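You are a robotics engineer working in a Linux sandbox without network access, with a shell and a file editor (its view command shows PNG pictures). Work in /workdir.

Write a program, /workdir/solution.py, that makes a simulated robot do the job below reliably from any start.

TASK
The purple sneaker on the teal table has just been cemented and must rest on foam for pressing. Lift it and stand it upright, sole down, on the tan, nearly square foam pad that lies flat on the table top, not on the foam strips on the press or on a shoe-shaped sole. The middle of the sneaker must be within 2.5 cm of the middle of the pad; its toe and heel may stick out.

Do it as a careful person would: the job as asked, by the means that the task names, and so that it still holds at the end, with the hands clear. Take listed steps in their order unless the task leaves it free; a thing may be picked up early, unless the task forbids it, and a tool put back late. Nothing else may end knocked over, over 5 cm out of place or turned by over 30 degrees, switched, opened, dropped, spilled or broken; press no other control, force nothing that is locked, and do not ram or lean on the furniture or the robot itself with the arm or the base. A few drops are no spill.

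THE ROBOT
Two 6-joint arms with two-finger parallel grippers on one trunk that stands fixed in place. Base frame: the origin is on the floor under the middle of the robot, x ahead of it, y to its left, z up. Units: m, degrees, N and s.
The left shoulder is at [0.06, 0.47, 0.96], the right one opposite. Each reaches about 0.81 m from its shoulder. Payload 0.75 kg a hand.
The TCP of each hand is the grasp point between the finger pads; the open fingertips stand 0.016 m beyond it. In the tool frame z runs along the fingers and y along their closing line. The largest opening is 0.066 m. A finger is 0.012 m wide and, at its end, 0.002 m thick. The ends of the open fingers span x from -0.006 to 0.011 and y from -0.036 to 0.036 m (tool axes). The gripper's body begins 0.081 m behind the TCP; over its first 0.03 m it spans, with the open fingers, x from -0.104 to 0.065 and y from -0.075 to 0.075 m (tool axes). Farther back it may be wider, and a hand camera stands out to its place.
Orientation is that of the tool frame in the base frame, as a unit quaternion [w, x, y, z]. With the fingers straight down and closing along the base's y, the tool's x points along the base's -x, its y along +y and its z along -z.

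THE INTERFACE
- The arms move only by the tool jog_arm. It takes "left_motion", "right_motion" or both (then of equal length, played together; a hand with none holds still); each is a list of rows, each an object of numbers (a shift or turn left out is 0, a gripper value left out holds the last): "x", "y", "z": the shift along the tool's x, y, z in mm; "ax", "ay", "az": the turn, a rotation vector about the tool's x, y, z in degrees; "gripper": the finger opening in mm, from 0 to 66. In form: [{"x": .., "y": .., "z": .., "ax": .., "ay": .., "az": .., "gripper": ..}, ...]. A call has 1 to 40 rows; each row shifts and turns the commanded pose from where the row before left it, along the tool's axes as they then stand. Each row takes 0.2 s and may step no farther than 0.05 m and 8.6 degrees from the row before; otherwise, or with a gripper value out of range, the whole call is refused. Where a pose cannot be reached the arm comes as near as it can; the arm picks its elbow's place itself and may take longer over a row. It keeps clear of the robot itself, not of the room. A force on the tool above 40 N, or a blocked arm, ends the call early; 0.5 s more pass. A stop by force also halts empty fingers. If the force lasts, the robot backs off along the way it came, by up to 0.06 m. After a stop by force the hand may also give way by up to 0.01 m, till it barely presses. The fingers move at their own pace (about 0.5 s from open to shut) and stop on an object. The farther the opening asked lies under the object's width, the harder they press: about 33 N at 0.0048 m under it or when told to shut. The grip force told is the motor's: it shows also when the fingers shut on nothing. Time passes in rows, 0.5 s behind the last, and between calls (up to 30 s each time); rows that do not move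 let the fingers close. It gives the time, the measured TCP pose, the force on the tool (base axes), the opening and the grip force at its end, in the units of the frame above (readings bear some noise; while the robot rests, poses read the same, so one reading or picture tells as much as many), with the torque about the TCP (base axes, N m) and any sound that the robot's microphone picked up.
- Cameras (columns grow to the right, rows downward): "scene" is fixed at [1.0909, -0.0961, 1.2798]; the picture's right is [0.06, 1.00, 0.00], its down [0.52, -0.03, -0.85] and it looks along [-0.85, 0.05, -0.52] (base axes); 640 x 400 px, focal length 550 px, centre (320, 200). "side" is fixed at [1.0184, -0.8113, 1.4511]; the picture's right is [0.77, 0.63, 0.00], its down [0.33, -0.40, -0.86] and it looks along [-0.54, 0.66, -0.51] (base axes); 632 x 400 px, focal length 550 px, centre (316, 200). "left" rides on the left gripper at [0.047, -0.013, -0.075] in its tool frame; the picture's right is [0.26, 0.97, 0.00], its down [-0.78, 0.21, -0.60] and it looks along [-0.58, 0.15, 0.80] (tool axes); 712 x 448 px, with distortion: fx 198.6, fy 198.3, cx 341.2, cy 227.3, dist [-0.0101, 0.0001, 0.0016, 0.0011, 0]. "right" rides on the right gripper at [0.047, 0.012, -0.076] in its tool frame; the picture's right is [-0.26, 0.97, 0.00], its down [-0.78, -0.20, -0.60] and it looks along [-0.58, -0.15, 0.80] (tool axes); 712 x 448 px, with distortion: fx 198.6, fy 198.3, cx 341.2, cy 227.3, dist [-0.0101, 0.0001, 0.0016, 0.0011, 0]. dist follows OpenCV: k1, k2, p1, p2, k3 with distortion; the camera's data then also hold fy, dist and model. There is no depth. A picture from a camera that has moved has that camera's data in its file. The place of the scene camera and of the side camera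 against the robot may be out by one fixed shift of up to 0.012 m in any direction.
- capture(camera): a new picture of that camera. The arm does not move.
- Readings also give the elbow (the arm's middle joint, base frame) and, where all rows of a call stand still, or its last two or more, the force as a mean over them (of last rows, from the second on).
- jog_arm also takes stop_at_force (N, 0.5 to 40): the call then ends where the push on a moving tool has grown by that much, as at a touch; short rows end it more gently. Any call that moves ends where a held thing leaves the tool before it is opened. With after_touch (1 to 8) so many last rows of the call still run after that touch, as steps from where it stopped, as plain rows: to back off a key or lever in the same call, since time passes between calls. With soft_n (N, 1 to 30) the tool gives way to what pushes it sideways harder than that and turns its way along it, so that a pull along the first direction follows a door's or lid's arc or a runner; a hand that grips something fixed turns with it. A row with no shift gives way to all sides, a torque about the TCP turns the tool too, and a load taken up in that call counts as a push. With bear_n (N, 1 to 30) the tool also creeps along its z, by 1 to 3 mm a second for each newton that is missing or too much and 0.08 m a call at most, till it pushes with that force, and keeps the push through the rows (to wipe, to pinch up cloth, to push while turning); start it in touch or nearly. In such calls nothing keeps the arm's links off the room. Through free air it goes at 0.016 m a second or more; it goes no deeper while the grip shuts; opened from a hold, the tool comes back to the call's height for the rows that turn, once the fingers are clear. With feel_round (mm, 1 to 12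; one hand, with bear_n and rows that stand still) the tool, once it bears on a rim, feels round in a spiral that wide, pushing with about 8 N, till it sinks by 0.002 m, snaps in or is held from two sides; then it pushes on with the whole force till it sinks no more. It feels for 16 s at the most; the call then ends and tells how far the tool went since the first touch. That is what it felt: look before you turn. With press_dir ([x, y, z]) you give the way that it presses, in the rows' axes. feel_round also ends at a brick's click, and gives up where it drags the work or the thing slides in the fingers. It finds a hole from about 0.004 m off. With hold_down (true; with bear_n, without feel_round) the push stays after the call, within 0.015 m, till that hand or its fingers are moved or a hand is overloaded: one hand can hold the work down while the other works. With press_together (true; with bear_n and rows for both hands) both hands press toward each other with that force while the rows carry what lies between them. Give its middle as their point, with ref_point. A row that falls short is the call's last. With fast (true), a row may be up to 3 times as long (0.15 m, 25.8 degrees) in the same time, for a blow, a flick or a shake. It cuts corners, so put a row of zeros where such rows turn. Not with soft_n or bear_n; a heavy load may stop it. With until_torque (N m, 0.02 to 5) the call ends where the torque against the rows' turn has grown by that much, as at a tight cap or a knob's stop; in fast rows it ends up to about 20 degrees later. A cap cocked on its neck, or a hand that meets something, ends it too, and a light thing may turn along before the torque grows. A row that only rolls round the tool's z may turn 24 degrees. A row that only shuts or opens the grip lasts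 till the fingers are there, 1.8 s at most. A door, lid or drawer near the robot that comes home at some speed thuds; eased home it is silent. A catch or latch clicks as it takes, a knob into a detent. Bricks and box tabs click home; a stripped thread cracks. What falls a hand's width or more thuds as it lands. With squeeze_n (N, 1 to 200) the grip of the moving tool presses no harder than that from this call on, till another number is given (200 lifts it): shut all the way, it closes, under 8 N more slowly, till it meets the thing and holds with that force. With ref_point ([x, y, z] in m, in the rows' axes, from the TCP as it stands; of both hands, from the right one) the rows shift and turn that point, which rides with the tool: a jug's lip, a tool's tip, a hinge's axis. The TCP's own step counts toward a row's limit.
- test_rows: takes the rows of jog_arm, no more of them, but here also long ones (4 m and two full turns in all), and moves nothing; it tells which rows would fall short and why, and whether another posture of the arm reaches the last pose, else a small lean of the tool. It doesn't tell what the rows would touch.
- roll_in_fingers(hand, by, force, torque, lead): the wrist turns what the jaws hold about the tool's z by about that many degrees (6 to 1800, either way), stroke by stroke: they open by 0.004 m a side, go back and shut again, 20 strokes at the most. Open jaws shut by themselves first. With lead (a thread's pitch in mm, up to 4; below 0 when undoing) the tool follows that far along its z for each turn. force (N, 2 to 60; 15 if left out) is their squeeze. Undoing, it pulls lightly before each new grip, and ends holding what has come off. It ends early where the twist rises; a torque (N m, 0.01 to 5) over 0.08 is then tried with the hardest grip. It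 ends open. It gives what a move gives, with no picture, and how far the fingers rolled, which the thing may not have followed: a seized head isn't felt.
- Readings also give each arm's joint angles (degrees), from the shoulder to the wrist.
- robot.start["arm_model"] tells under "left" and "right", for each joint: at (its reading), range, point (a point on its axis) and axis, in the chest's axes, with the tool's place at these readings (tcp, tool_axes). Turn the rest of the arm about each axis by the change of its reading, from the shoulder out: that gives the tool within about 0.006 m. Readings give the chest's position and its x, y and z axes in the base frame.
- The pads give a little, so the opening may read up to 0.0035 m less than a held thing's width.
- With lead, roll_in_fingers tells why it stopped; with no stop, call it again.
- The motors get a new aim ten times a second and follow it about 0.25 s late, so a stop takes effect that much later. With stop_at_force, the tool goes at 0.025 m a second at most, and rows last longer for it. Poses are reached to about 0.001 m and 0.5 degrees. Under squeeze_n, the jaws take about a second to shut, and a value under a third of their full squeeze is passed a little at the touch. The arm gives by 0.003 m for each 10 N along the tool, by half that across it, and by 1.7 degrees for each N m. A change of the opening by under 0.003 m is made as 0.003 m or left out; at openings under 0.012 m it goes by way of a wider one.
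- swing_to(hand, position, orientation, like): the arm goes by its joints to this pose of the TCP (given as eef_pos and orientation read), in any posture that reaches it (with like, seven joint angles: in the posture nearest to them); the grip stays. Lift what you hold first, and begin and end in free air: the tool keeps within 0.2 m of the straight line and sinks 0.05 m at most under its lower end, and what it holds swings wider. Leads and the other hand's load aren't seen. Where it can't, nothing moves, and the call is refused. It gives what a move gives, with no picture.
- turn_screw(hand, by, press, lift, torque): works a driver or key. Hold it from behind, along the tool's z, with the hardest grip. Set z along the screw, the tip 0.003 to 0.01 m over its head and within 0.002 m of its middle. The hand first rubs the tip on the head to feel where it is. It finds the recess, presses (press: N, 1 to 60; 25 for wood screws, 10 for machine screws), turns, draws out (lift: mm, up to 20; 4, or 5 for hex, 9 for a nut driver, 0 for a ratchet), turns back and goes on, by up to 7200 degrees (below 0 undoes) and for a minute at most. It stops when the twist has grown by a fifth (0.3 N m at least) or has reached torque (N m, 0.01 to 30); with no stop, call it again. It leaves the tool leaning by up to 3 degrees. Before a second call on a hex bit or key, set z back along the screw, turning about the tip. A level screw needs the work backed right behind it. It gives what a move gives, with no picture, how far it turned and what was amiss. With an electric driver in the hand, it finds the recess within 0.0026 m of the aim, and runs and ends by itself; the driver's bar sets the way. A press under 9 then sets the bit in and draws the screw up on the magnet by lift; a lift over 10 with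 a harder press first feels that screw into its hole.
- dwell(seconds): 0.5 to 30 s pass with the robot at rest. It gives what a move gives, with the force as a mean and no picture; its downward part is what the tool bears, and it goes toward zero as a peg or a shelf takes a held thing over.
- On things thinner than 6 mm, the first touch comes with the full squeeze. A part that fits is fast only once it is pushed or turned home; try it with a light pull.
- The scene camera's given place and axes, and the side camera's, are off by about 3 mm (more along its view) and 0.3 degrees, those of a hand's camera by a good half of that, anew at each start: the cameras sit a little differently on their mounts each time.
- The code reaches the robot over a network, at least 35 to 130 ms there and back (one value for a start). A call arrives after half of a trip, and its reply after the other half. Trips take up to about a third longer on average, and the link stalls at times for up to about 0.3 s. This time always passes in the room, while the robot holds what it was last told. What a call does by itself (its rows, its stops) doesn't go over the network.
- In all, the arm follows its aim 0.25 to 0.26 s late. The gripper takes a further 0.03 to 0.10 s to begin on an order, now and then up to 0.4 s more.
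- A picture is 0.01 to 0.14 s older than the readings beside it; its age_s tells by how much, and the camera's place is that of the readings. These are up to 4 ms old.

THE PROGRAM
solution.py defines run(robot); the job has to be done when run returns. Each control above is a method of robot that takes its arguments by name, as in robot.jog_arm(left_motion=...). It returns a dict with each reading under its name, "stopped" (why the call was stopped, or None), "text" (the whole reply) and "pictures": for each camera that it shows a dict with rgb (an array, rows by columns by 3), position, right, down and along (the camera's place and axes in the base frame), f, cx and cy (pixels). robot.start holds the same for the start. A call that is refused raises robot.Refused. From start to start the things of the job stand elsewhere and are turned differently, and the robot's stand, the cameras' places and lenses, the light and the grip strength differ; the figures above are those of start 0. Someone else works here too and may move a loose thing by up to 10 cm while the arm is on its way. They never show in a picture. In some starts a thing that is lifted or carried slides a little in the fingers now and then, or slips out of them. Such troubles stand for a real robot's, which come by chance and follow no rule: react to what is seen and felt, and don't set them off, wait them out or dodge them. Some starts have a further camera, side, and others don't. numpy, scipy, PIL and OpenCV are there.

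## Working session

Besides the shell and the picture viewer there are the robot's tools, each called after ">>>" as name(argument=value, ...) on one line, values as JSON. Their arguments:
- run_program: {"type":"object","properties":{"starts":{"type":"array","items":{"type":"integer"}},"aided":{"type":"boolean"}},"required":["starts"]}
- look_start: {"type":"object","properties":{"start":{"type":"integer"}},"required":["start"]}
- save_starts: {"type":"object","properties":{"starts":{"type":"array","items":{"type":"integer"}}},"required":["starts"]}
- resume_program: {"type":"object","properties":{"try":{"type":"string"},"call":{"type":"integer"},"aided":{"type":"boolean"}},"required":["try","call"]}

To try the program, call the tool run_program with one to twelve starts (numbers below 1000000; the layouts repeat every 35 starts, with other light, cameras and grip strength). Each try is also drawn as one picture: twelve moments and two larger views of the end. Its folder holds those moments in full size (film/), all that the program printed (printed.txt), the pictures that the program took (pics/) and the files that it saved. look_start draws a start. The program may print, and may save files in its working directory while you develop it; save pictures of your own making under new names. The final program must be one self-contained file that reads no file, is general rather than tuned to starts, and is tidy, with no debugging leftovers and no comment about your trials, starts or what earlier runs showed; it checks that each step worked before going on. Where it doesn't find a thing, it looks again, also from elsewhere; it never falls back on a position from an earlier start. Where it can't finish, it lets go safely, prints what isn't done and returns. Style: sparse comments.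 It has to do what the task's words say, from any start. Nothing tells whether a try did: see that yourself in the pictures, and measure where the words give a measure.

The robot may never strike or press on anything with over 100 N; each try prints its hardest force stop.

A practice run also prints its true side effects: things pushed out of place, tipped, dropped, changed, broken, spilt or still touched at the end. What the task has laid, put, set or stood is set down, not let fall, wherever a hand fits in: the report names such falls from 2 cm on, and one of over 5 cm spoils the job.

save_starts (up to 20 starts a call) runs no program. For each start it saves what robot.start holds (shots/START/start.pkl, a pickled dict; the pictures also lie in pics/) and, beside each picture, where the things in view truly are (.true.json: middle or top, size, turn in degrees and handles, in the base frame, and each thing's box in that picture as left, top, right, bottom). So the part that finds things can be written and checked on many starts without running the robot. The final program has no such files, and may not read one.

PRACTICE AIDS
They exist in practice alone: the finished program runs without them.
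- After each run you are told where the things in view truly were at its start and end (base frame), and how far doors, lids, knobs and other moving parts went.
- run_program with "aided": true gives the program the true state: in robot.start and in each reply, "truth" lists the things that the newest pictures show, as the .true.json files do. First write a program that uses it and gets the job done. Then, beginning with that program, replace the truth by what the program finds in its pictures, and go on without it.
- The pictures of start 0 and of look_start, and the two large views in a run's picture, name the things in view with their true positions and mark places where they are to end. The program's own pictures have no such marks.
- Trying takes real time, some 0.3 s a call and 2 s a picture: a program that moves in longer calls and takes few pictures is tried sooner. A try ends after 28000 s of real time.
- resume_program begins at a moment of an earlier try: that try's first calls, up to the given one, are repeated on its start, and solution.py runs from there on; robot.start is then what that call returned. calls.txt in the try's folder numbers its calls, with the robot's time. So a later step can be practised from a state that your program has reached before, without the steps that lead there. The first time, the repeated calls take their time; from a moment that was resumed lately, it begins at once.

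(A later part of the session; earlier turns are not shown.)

View /workdir/runs/022_start123/film.png

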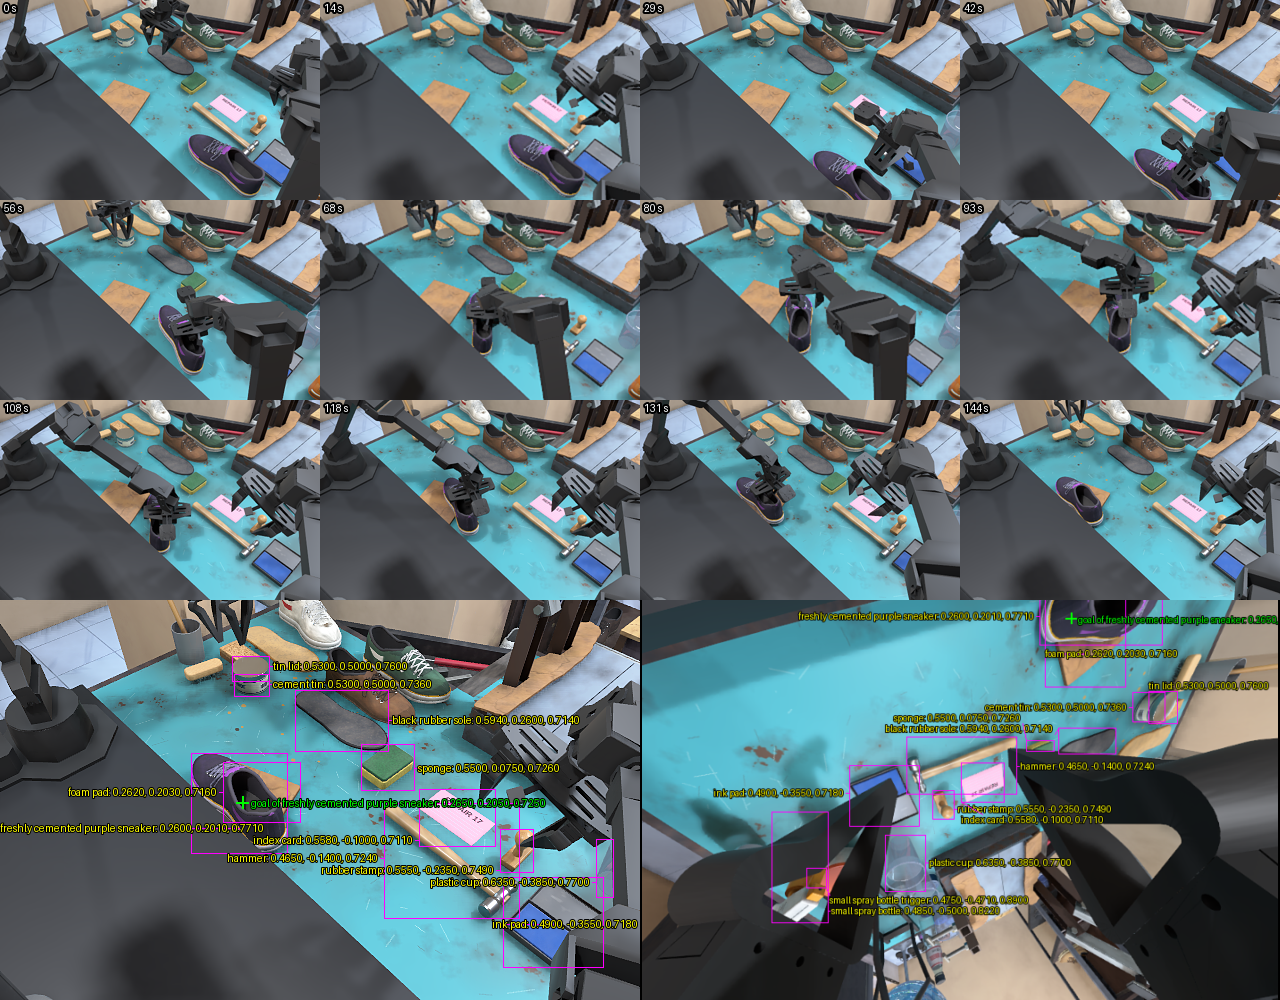

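>>> run_program(starts=[129,130,131,132,133,134,135,136,137,138,139,142])

```text
start 129: the program ran to its end; ended at 147 s after 131 calls; force stops 0; side effects: none; picture: runs/023_start129/film.png
truly, at the start (base frame, m): freshly cemented purple sneaker middle [0.369, -0.3, 0.759], turned 90.0 degrees; foam pad middle [0.453, 0.247, 0.716], turned 72.0 degrees; hammer middle [0.515, -0.19, 0.724], turned -92.0 degrees; sponge middle [0.6, 0.025, 0.726]; index card middle [0.608, -0.15, 0.711], turned -90.0 degrees; rubber stamp middle [0.605, -0.285, 0.749], turned -180.0 degrees; black rubber sole middle [0.644, 0.21, 0.714], turned -90.0 degrees
truly, at the end (base frame, m): freshly cemented purple sneaker middle [0.449, 0.245, 0.771], turned 100.0 degrees; foam pad middle [0.453, 0.247, 0.716], turned 72.0 degrees; small spray bottle trigger middle [0.525, -0.521, 0.89], turned to -0.0 degrees (shut 0.0, open 20.0); hammer middle [0.515, -0.19, 0.724], turned -92.0 degrees; ink pad middle [0.54, -0.405, 0.718], turned -90.0 degrees; rubber stamp middle [0.605, -0.285, 0.749], turned -180.0 degrees; tin lid middle [0.58, 0.45, 0.76], turned -100.0 degrees; small spray bottle middle [0.535, -0.55, 0.822], turned -70.0 degrees; cement tin middle [0.58, 0.45, 0.736], turned -100.0 degrees; index card middle [0.608, -0.15, 0.711], turned -90.0 degrees
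truly, parts that move: small spray bottle trigger turns from 0 (shut) to 20 (open) degrees: -0 at the start, -0 to -0 on the way, -0 at the end
Done: the sneaker stands on the pad, 5 mm from its middle.

start 130: the program ran to its end; ended at 128 s after 123 calls; force stops 0; side effects: none; picture: runs/023_start130/film.png
truly, at the start (base frame, m): freshly cemented purple sneaker middle [0.331, -0.196, 0.759], turned 90.0 degrees; foam pad middle [0.369, 0.198, 0.716], turned 65.0 degrees; hammer middle [0.465, -0.19, 0.724], turned -92.0 degrees; index card middle [0.558, -0.15, 0.711], turned -90.0 degrees; sponge middle [0.55, 0.025, 0.726]; rubber stamp middle [0.555, -0.285, 0.749], turned -180.0 degrees; ink pad middle [0.49, -0.405, 0.718], turned -90.0 degrees; small spray bottle trigger middle [0.475, -0.521, 0.89], turned to -0.0 degrees (shut 0.0, open 20.0); black rubber sole middle [0.594, 0.21, 0.714], turned -90.0 degrees; plastic cup middle [0.635, -0.435, 0.77], turned 90.0 degrees
truly, at the end (base frame, m): freshly cemented purple sneaker middle [0.363, 0.198, 0.771], turned 93.0 degrees; foam pad middle [0.369, 0.198, 0.716], turned 65.0 degrees; small spray bottle trigger middle [0.475, -0.521, 0.89], turned to -0.0 degrees (shut 0.0, open 20.0); hammer middle [0.465, -0.19, 0.724], turned -92.0 degrees; rubber stamp middle [0.555, -0.285, 0.749], turned -180.0 degrees; tin lid middle [0.53, 0.45, 0.76], turned -100.0 degrees; ink pad middle [0.49, -0.405, 0.718], turned -90.0 degrees; cement tin middle [0.53, 0.45, 0.736], turned -100.0 degrees; small spray bottle middle [0.485, -0.55, 0.822], turned -70.0 degrees; index card middle [0.558, -0.15, 0.711], turned -90.0 degrees; black rubber sole middle [0.594,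 0.21, 0.714], turned -90.0 degrees; nail brush middle [0.465, 0.555, 0.727], turned 170.0 degrees; plastic cup middle [0.635, -0.435, 0.77], turned 90.0 degrees
truly, parts that move: small spray bottle trigger turns from 0 (shut) to 20 (open) degrees: -0 at the start, -0 to -0 on the way, -0 at the end
Done: the sneaker stands on the pad, 6 mm from its middle.

start 131: the program ran to its end; ended at 135 s after 131 calls; force stops 0; side effects: none; picture: runs/023_start131/film.png
truly, at the start (base frame, m): freshly cemented purple sneaker middle [0.252, -0.095, 0.759], turned 90.0 degrees; foam pad middle [0.283, 0.29, 0.716], turned -97.0 degrees; tin lid middle [0.58, 0.5, 0.76], turned -100.0 degrees; sponge middle [0.6, 0.075, 0.726]; hammer middle [0.515, -0.14, 0.724], turned -92.0 degrees; cement tin middle [0.58, 0.5, 0.736], turned -100.0 degrees; index card middle [0.608, -0.1, 0.711], turned -90.0 degrees; black rubber sole middle [0.644, 0.26, 0.714], turned -90.0 degrees; nail brush middle [0.515, 0.605, 0.727], turned 170.0 degrees; rubber stamp middle [0.605, -0.235, 0.749], turned -180.0 degrees
truly, at the end (base frame, m): freshly cemented purple sneaker middle [0.28, 0.289, 0.771], turned 94.0 degrees; foam pad middle [0.283, 0.29, 0.716], turned -97.0 degrees; small spray bottle trigger middle [0.525, -0.471, 0.89], turned to -0.0 degrees (shut 0.0, open 20.0); hammer middle [0.515, -0.14, 0.724], turned -92.0 degrees; ink pad middle [0.54, -0.355, 0.718], turned -90.0 degrees; small spray bottle middle [0.535, -0.5, 0.822], turned -70.0 degrees; rubber stamp middle [0.605, -0.235, 0.749], turned -180.0 degrees; tin lid middle [0.58, 0.5, 0.76], turned -100.0 degrees
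truly, parts that move: small spray bottle trigger turns from 0 (shut) to 20 (open) degrees: -0 at the start, -0 to -0 on the way, -0 at the end
Done: the sneaker stands on the pad, 1 mm from its middle.

start 132: the program ran to its end; ended at 180 s after 169 calls; force stops 0; side effects: none; picture: runs/023_start132/film.png
truly, at the start (base frame, m): freshly cemented purple sneaker middle [0.248, -0.126, 0.759], turned 90.0 degrees; foam pad middle [0.309, 0.215, 0.716], turned 138.0 degrees; hammer middle [0.515, -0.19, 0.724], turned -92.0 degrees; index card middle [0.608, -0.15, 0.711], turned -90.0 degrees; sponge middle [0.6, 0.025, 0.726]; rubber stamp middle [0.605, -0.285, 0.749], turned -180.0 degrees; tin lid middle [0.58, 0.45, 0.76], turned -100.0 degrees; black rubber sole middle [0.644, 0.21, 0.714], turned -90.0 degrees; cement tin middle [0.58, 0.45, 0.736], turned -100.0 degrees; ink pad middle [0.54, -0.405, 0.718], turned -90.0 degrees; nail brush middle [0.515, 0.555, 0.727], turned 170.0 degrees; small spray bottle trigger middle [0.525, -0.521, 0.89], turned to -0.0 degrees (shut 0.0, open 20.0)
truly, at the end (base frame, m): freshly cemented purple sneaker middle [0.309, 0.215, 0.771], turned 82.0 degrees; foam pad middle [0.309, 0.215, 0.716], turned 138.0 degrees; small spray bottle trigger middle [0.525, -0.521, 0.89], turned to -0.0 degrees (shut 0.0, open 20.0); hammer middle [0.515, -0.19, 0.724], turned -92.0 degrees; ink pad middle [0.54, -0.405, 0.718], turned -90.0 degrees; rubber stamp middle [0.605, -0.285, 0.749], turned -180.0 degrees; tin lid middle [0.58, 0.45, 0.76], turned -100.0 degrees; small spray bottle middle [0.535, -0.55, 0.822], turned -70.0 degrees; cement tin middle [0.58, 0.45, 0.736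], turned -100.0 degrees
truly, parts that move: small spray bottle trigger turns from 0 (shut) to 20 (open) degrees: -0 at the start, -0 to -0 on the way, -0 at the end
Trying again: the sneaker has slid in the fingers
Done: the sneaker stands on the pad, 1 mm from its middle.

start 133: the program ran to its end; ended at 134 s after 114 calls; force stops 0; side effects: none; picture: runs/023_start133/film.png
truly, at the start (base frame, m): freshly cemented purple sneaker middle [0.281, -0.148, 0.759], turned 90.0 degrees; foam pad middle [0.29, 0.163, 0.716], turned -22.0 degrees; hammer middle [0.465, -0.19, 0.724], turned -92.0 degrees; sponge middle [0.55, 0.025, 0.726]; index card middle [0.558, -0.15, 0.711], turned -90.0 degrees; rubber stamp middle [0.555, -0.285, 0.749], turned -180.0 degrees; black rubber sole middle [0.594, 0.21, 0.714], turned -90.0 degrees; ink pad middle [0.49, -0.405, 0.718], turned -90.0 degrees; small spray bottle trigger middle [0.475, -0.521, 0.89], turned to -0.0 degrees (shut 0.0, open 20.0); tin lid middle [0.53, 0.45, 0.76], turned -100.0 degrees
truly, at the end (base frame, m): freshly cemented purple sneaker middle [0.299, 0.163, 0.77], turned 96.0 degrees; foam pad middle [0.29, 0.163, 0.716], turned -22.0 degrees; small spray bottle trigger middle [0.475, -0.521, 0.89], turned to -0.0 degrees (shut 0.0, open 20.0); hammer middle [0.465, -0.19, 0.724], turned -92.0 degrees; tin lid middle [0.53, 0.45, 0.76], turned -100.0 degrees; rubber stamp middle [0.555, -0.285, 0.749], turned -180.0 degrees; ink pad middle [0.49, -0.405, 0.718], turned -90.0 degrees; cement tin middle [0.53, 0.45, 0.736], turned -100.0 degrees; small spray bottle middle [0.485, -0.55, 0.822], turned -70.0 degrees; black rubber sole middle [0.594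, 0.21, 0.714], turned -90.0 degrees; index card middle [0.558, -0.15, 0.711], turned -90.0 degrees; nail brush middle [0.465, 0.555, 0.727], turned 170.0 degrees; plastic cup middle [0.635, -0.435, 0.77], turned 90.0 degrees
truly, parts that move: small spray bottle trigger turns from 0 (shut) to 20 (open) degrees: -0 at the start, -0 to -0 on the way, -0 at the end
Trying again: the sneaker has slid in the fingers
Done: the sneaker stands on the pad, 10 mm from its middle.

start 134: the program ran to its end; ended at 106 s after 91 calls; force stops 0; side effects: none; picture: runs/023_start134/film.png
truly, at the start (base frame, m): freshly cemented purple sneaker middle [0.295, -0.249, 0.759], turned 90.0 degrees; foam pad middle [0.268, 0.166, 0.716], turned 176.0 degrees; hammer middle [0.465, -0.19, 0.724], turned -92.0 degrees; rubber stamp middle [0.555, -0.285, 0.749], turned -180.0 degrees; ink pad middle [0.49, -0.405, 0.718], turned -90.0 degrees; small spray bottle trigger middle [0.475, -0.521, 0.89], turned to -0.0 degrees (shut 0.0, open 20.0); index card middle [0.558, -0.15, 0.711], turned -90.0 degrees; sponge middle [0.55, 0.025, 0.726]; plastic cup middle [0.635, -0.435, 0.77], turned 90.0 degrees; small spray bottle middle [0.485, -0.55, 0.822], turned -70.0 degrees; black rubber sole middle [0.594, 0.21, 0.714], turned -90.0 degrees; lid middle [0.615, -0.58, 0.776], turned 90.0 degrees
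truly, at the end (base frame, m): freshly cemented purple sneaker middle [0.254, 0.167, 0.771], turned 69.0 degrees; foam pad middle [0.268, 0.166, 0.716], turned 176.0 degrees; small spray bottle trigger middle [0.475, -0.521, 0.89], turned to -0.0 degrees (shut 0.0, open 20.0); hammer middle [0.465, -0.19, 0.724], turned -92.0 degrees; ink pad middle [0.49, -0.405, 0.718], turned -90.0 degrees; rubber stamp middle [0.555, -0.285, 0.749], turned -180.0 degrees; tin lid middle [0.53, 0.45, 0.76], turned -100.0 degrees; cement tin middle [0.53, 0.45, 0.736], turned -100.0 degrees; small spray bottle middle [0.485, -0.55, 0.822], turned -70.0 degrees; black rubber sole middle [0.594, 0.21, 0.714], turned -90.0 degrees; index card middle [0.558, -0.15, 0.711], turned -90.0 degrees; nail brush middle [0.465, 0.555, 0.727], turned 170.0 degrees; sponge middle [0.55, 0.025, 0.726]; plastic cup middle [0.635, -0.435, 0.77], turned 90.0 degrees
truly, parts that move: small spray bottle trigger turns from 0 (shut) to 20 (open) degrees: -0 at the start, -0 to -0 on the way, -0 at the end
Done: the sneaker stands on the pad, 13 mm from its middle.

start 135: the program ran to its end; ended at 126 s after 117 calls; force stops 0; side effects: none; picture: runs/023_start135/film.png
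truly, at the start (base frame, m): freshly cemented purple sneaker middle [0.273, -0.146, 0.759], turned 90.0 degrees; foam pad middle [0.363, 0.24, 0.716], turned 67.0 degrees; tin lid middle [0.53, 0.45, 0.76], turned -100.0 degrees; cement tin middle [0.53, 0.45, 0.736], turned -100.0 degrees; black rubber sole middle [0.594, 0.21, 0.714], turned -90.0 degrees; nail brush middle [0.465, 0.555, 0.727], turned 170.0 degrees; sanding block middle [0.575, 0.555, 0.723], turned 90.0 degrees; brown soleless shoe middle [0.701, 0.22, 0.75], turned -89.0 degrees; brown rubber sole middle [0.681, 0.52, 0.714], turned -90.0 degrees; glue brush middle [0.49, 0.677, 0.802], turned 91.0 degrees; brush pot middle [0.49, 0.65, 0.755], turned 90.0 degrees; sponge middle [0.55, 0.025, 0.726]; hammer middle [0.465, -0.19, 0.724], turned -92.0 degrees; index card middle [0.558, -0.15, 0.711], turned -90.0 degrees; green sneaker middle [0.819, 0.21, 0.757], turned -92.0 degrees; cream canvas shoe middle [0.804, 0.54, 0.756], turned -98.0 degrees
truly, at the end (base frame, m): freshly cemented purple sneaker middle [0.357, 0.241, 0.771], turned 97.0 degrees; foam pad middle [0.363, 0.24, 0.716], turned 67.0 degrees; small spray bottle trigger middle [0.475, -0.521, 0.89], turned to -0.0 degrees (shut 0.0, open 20.0); hammer middle [0.465, -0.19, 0.724], turned -92.0 degrees; rubber stamp middle [0.555, -0.285, 0.749], turned -180.0 degrees; ink pad middle [0.49, -0.405, 0.718], turned -90.0 degrees; tin lid middle [0.53, 0.45, 0.76], turned -100.0 degrees; small spray bottle middle [0.485, -0.55, 0.822], turned -70.0 degrees; cement tin middle [0.53, 0.45, 0.736], turned -100.0 degrees; index card middle [0.558, -0.15, 0.711], turned -90.0 degrees; black rubber sole middle [0.594, 0.21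, 0.714], turned -90.0 degrees; plastic cup middle [0.635, -0.435, 0.77], turned 90.0 degrees; nail brush middle [0.465, 0.555, 0.727], turned 170.0 degrees
truly, parts that move: small spray bottle trigger turns from 0 (shut) to 20 (open) degrees: -0 at the start, -0 to -0 on the way, -0 at the end
Done: the sneaker stands on the pad, 6 mm from its middle.

start 136: the program ran to its end; ended at 124 s after 117 calls; force stops 0; side effects: none; picture: runs/023_start136/film.png
truly, at the start (base frame, m): freshly cemented purple sneaker middle [0.397, -0.227, 0.759], turned 90.0 degrees; foam pad middle [0.327, 0.301, 0.716], turned 94.0 degrees; black rubber sole middle [0.644, 0.26, 0.714], turned -90.0 degrees; sponge middle [0.6, 0.075, 0.726]; tin lid middle [0.58, 0.5, 0.76], turned -100.0 degrees; hammer middle [0.515, -0.14, 0.724], turned -92.0 degrees; cement tin middle [0.58, 0.5, 0.736], turned -100.0 degrees; brown soleless shoe middle [0.751, 0.27, 0.75], turned -89.0 degrees; index card middle [0.608, -0.1, 0.711], turned -90.0 degrees; rubber stamp middle [0.605, -0.235, 0.749], turned -180.0 degrees; nail brush middle [0.515, 0.605, 0.727], turned 170.0 degrees; ink pad middle [0.54, -0.355, 0.718], turned -90.0 degrees
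truly, at the end (base frame, m): freshly cemented purple sneaker middle [0.325, 0.296, 0.771], turned 101.0 degrees; foam pad middle [0.327, 0.301, 0.716], turned 94.0 degrees; small spray bottle trigger middle [0.525, -0.471, 0.89], turned to -0.0 degrees (shut 0.0, open 20.0); hammer middle [0.515, -0.14, 0.724], turned -92.0 degrees; ink pad middle [0.54, -0.355, 0.718], turned -90.0 degrees; small spray bottle middle [0.535, -0.5, 0.822], turned -70.0 degrees; rubber stamp middle [0.605, -0.235, 0.749], turned -180.0 degrees; tin lid middle [0.58, 0.5, 0.76], turned -100.0 degrees
truly, parts that move: small spray bottle trigger turns from 0 (shut) to 20 (open) degrees: -0 at the start, -0 to -0 on the way, -0 at the end
Done: the sneaker stands on the pad, 6 mm from its middle.

start 137: the program ran to its end; ended at 146 s after 129 calls; force stops 0; side effects: none; picture: runs/023_start137/film.png
truly, at the start (base frame, m): freshly cemented purple sneaker middle [0.297, -0.2, 0.759], turned 90.0 degrees; foam pad middle [0.3, 0.207, 0.716], turned 154.0 degrees; hammer middle [0.515, -0.19, 0.724], turned -92.0 degrees; index card middle [0.608, -0.15, 0.711], turned -90.0 degrees; rubber stamp middle [0.605, -0.285, 0.749], turned -180.0 degrees; sponge middle [0.6, 0.025, 0.726]; ink pad middle [0.54, -0.405, 0.718], turned -90.0 degrees; small spray bottle trigger middle [0.525, -0.521, 0.89], turned to -0.0 degrees (shut 0.0, open 20.0); black rubber sole middle [0.644, 0.21, 0.714], turned -90.0 degrees; tin lid middle [0.58, 0.45, 0.76], turned -100.0 degrees; plastic cup middle [0.685, -0.435, 0.77], turned 90.0 degrees
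truly, at the end (base frame, m): freshly cemented purple sneaker middle [0.299, 0.199, 0.771], turned 86.0 degrees; foam pad middle [0.3, 0.207, 0.716], turned 153.0 degrees; small spray bottle trigger middle [0.525, -0.521, 0.89], turned to -0.0 degrees (shut 0.0, open 20.0); hammer middle [0.515, -0.19, 0.724], turned -92.0 degrees; ink pad middle [0.54, -0.405, 0.718], turned -90.0 degrees; tin lid middle [0.58, 0.45, 0.76], turned -100.0 degrees; rubber stamp middle [0.605, -0.285, 0.749], turned -180.0 degrees; small spray bottle middle [0.535, -0.55, 0.822], turned -70.0 degrees; cement tin middle [0.58, 0.45, 0.736], turned -100.0 degrees
truly, parts that move: small spray bottle trigger turns from 0 (shut) to 20 (open) degrees: -0 at the start, -0 to -0 on the way, -0 at the end
Done: the sneaker stands on the pad, 8 mm from its middle.

start 138: the program ran to its end; ended at 127 s after 121 calls; force stops 0; side effects: none; picture: runs/023_start138/film.png
truly, at the start (base frame, m): freshly cemented purple sneaker middle [0.371, -0.228, 0.759], turned 90.0 degrees; foam pad middle [0.411, 0.174, 0.716], turned -96.0 degrees; hammer middle [0.515, -0.24, 0.724], turned -92.0 degrees; index card middle [0.608, -0.2, 0.711], turned -90.0 degrees; sponge middle [0.6, -0.025, 0.726]; rubber stamp middle [0.605, -0.335, 0.749], turned -180.0 degrees; ink pad middle [0.54, -0.455, 0.718], turned -90.0 degrees; small spray bottle trigger middle [0.525, -0.571, 0.89], turned to -0.0 degrees (shut 0.0, open 20.0); black rubber sole middle [0.644, 0.16, 0.714], turned -90.0 degrees
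truly, at the end (base frame, m): freshly cemented purple sneaker middle [0.406, 0.175, 0.77], turned 99.0 degrees; foam pad middle [0.411, 0.175, 0.716], turned -96.0 degrees; hammer middle [0.515, -0.24, 0.724], turned -92.0 degrees; tin lid middle [0.58, 0.4, 0.76], turned -100.0 degrees; small spray bottle trigger middle [0.525, -0.571, 0.89], turned to -0.0 degrees (shut 0.0, open 20.0); cement tin middle [0.58, 0.4, 0.736], turned -100.0 degrees; rubber stamp middle [0.605, -0.335, 0.749], turned -180.0 degrees; nail brush middle [0.515, 0.505, 0.727], turned 170.0 degrees; ink pad middle [0.54, -0.455, 0.718], turned -90.0 degrees; index card middle [0.608, -0.2, 0.711], turned -90.0 degrees
truly, parts that move: small spray bottle trigger turns from 0 (shut) to 20 (open) degrees: -0 at the start, -0 to -0 on the way, -0 at the end
Done: the sneaker stands on the pad, 4 mm from its middle.

start 139: the program ran to its end; ended at 86 s after 76 calls; force stops 0; side effects: none; picture: runs/023_start139/film.png
truly, at the start (base frame, m): freshly cemented purple sneaker middle [0.331, -0.229, 0.759], turned 90.0 degrees; foam pad middle [0.329, 0.098, 0.716], turned 62.0 degrees; hammer middle [0.465, -0.24, 0.724], turned -92.0 degrees; small spray bottle trigger middle [0.475, -0.571, 0.89], turned to -0.0 degrees (shut 0.0, open 20.0); rubber stamp middle [0.555, -0.335, 0.749], turned -180.0 degrees; ink pad middle [0.49, -0.455, 0.718], turned -90.0 degrees; index card middle [0.558, -0.2, 0.711], turned -90.0 degrees; small spray bottle middle [0.485, -0.6, 0.822], turned -70.0 degrees; plastic cup middle [0.635, -0.485, 0.77], turned 90.0 degrees; sponge middle [0.55, -0.025, 0.726]; black rubber sole middle [0.594, 0.16, 0.714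], turned -90.0 degrees; lid middle [0.615, -0.63, 0.776], turned 90.0 degrees; tin lid middle [0.53, 0.4, 0.76], turned -100.0 degrees; plastic cup middle [0.75, -0.485, 0.77], turned 90.0 degrees
truly, at the end (base frame, m): freshly cemented purple sneaker middle [0.341, 0.098, 0.771], turned 97.0 degrees; foam pad middle [0.329, 0.098, 0.716], turned 62.0 degrees; hammer middle [0.465, -0.24, 0.724], turned -92.0 degrees; tin lid middle [0.53, 0.4, 0.76], turned -100.0 degrees; small spray bottle trigger middle [0.475, -0.571, 0.89], turned to -0.0 degrees (shut 0.0, open 20.0); rubber stamp middle [0.555, -0.335, 0.749], turned -180.0 degrees; cement tin middle [0.53, 0.4, 0.736], turned -100.0 degrees; ink pad middle [0.49, -0.455, 0.718], turned -90.0 degrees; index card middle [0.558, -0.2, 0.711], turned -90.0 degrees; nail brush middle [0.465, 0.505, 0.727], turned 170.0 degrees; black rubber sole middle [0.594, 0.16, 0.714], turned -90.0 degrees; small spray bottle middle [0.485, -0.6, 0.822], turned -70.0 degrees; sponge middle [0.55, -0.025, 0.726]
truly, parts that move: small spray bottle trigger turns from 0 (shut) to 20 (open) degrees: -0 at the start, -0 to -0 on the way, -0 at the end
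Done: the sneaker stands on the pad, 13 mm from its middle.

start 142: the program ran to its end; ended at 197 s after 179 calls; force stops 0; side effects: none; picture: runs/023_start142/film.png
truly, at the start (base frame, m): freshly cemented purple sneaker middle [0.4, -0.02, 0.759], turned 90.0 degrees; foam pad middle [0.346, 0.279, 0.716], turned -174.0 degrees; tin lid middle [0.58, 0.45, 0.76], turned -100.0 degrees; cement tin middle [0.58, 0.45, 0.736], turned -100.0 degrees; nail brush middle [0.515, 0.555, 0.727], turned 170.0 degrees; glue brush middle [0.54, 0.677, 0.802], turned 91.0 degrees; sanding block middle [0.625, 0.555, 0.723], turned 90.0 degrees; brush pot middle [0.54, 0.65, 0.755], turned 90.0 degrees; sponge middle [0.6, 0.025, 0.726]; black rubber sole middle [0.644, 0.21, 0.714], turned -90.0 degrees; hammer middle [0.515, -0.19, 0.724], turned -92.0 degrees; brown rubber sole middle [0.731, 0.52, 0.714], turned -90.0 degrees; index card middle [0.608, -0.15, 0.711], turned -90.0 degrees; brown soleless shoe middle [0.751, 0.22, 0.75], turned -89.0 degrees
truly, at the end (base frame, m): freshly cemented purple sneaker middle [0.344, 0.277, 0.771], turned 102.0 degrees; foam pad middle [0.346, 0.279, 0.716], turned -174.0 degrees; small spray bottle trigger middle [0.525, -0.521, 0.89], turned to -0.0 degrees (shut 0.0, open 20.0); hammer middle [0.515, -0.19, 0.724], turned -92.0 degrees; ink pad middle [0.54, -0.405, 0.718], turned -90.0 degrees; tin lid middle [0.58, 0.45, 0.76], turned -100.0 degrees; rubber stamp middle [0.605, -0.285, 0.749], turned -180.0 degrees; small spray bottle middle [0.535, -0.55, 0.822], turned -70.0 degrees; cement tin middle [0.58, 0.45, 0.736], turned -100.0 degrees
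truly, parts that move: small spray bottle trigger turns from 0 (shut) to 20 (open) degrees: -0 at the start, -0 to -0 on the way, -0 at the end
Done: the sneaker stands on the pad, 1 mm from its middle.
```

```bash
cd /workdir && ls -l solution.py && wc -l solution.py && python3 -c "import ast;ast.parse(open('solution.py').read());print('parses')" && grep -nE "open\(|truth|imwrite|pickle|np\.load|np\.save|DEBUG" solution.py; grep -n "^def run" solution.py; grep -nE "^(import|from) " solution.py
```

```text
-rw-r--r-- 1 agent agent 46895 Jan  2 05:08 solution.py
985 solution.py
parses
976:def run(robot):
7:from itertools import product
9:import cv2
10:import numpy as np
11:from numpy.linalg import inv as inverse
12:from scipy.interpolate import PchipInterpolator
13:from scipy.ndimage import map_coordinates, maximum_filter
14:from scipy.spatial.transform import Rotation
```

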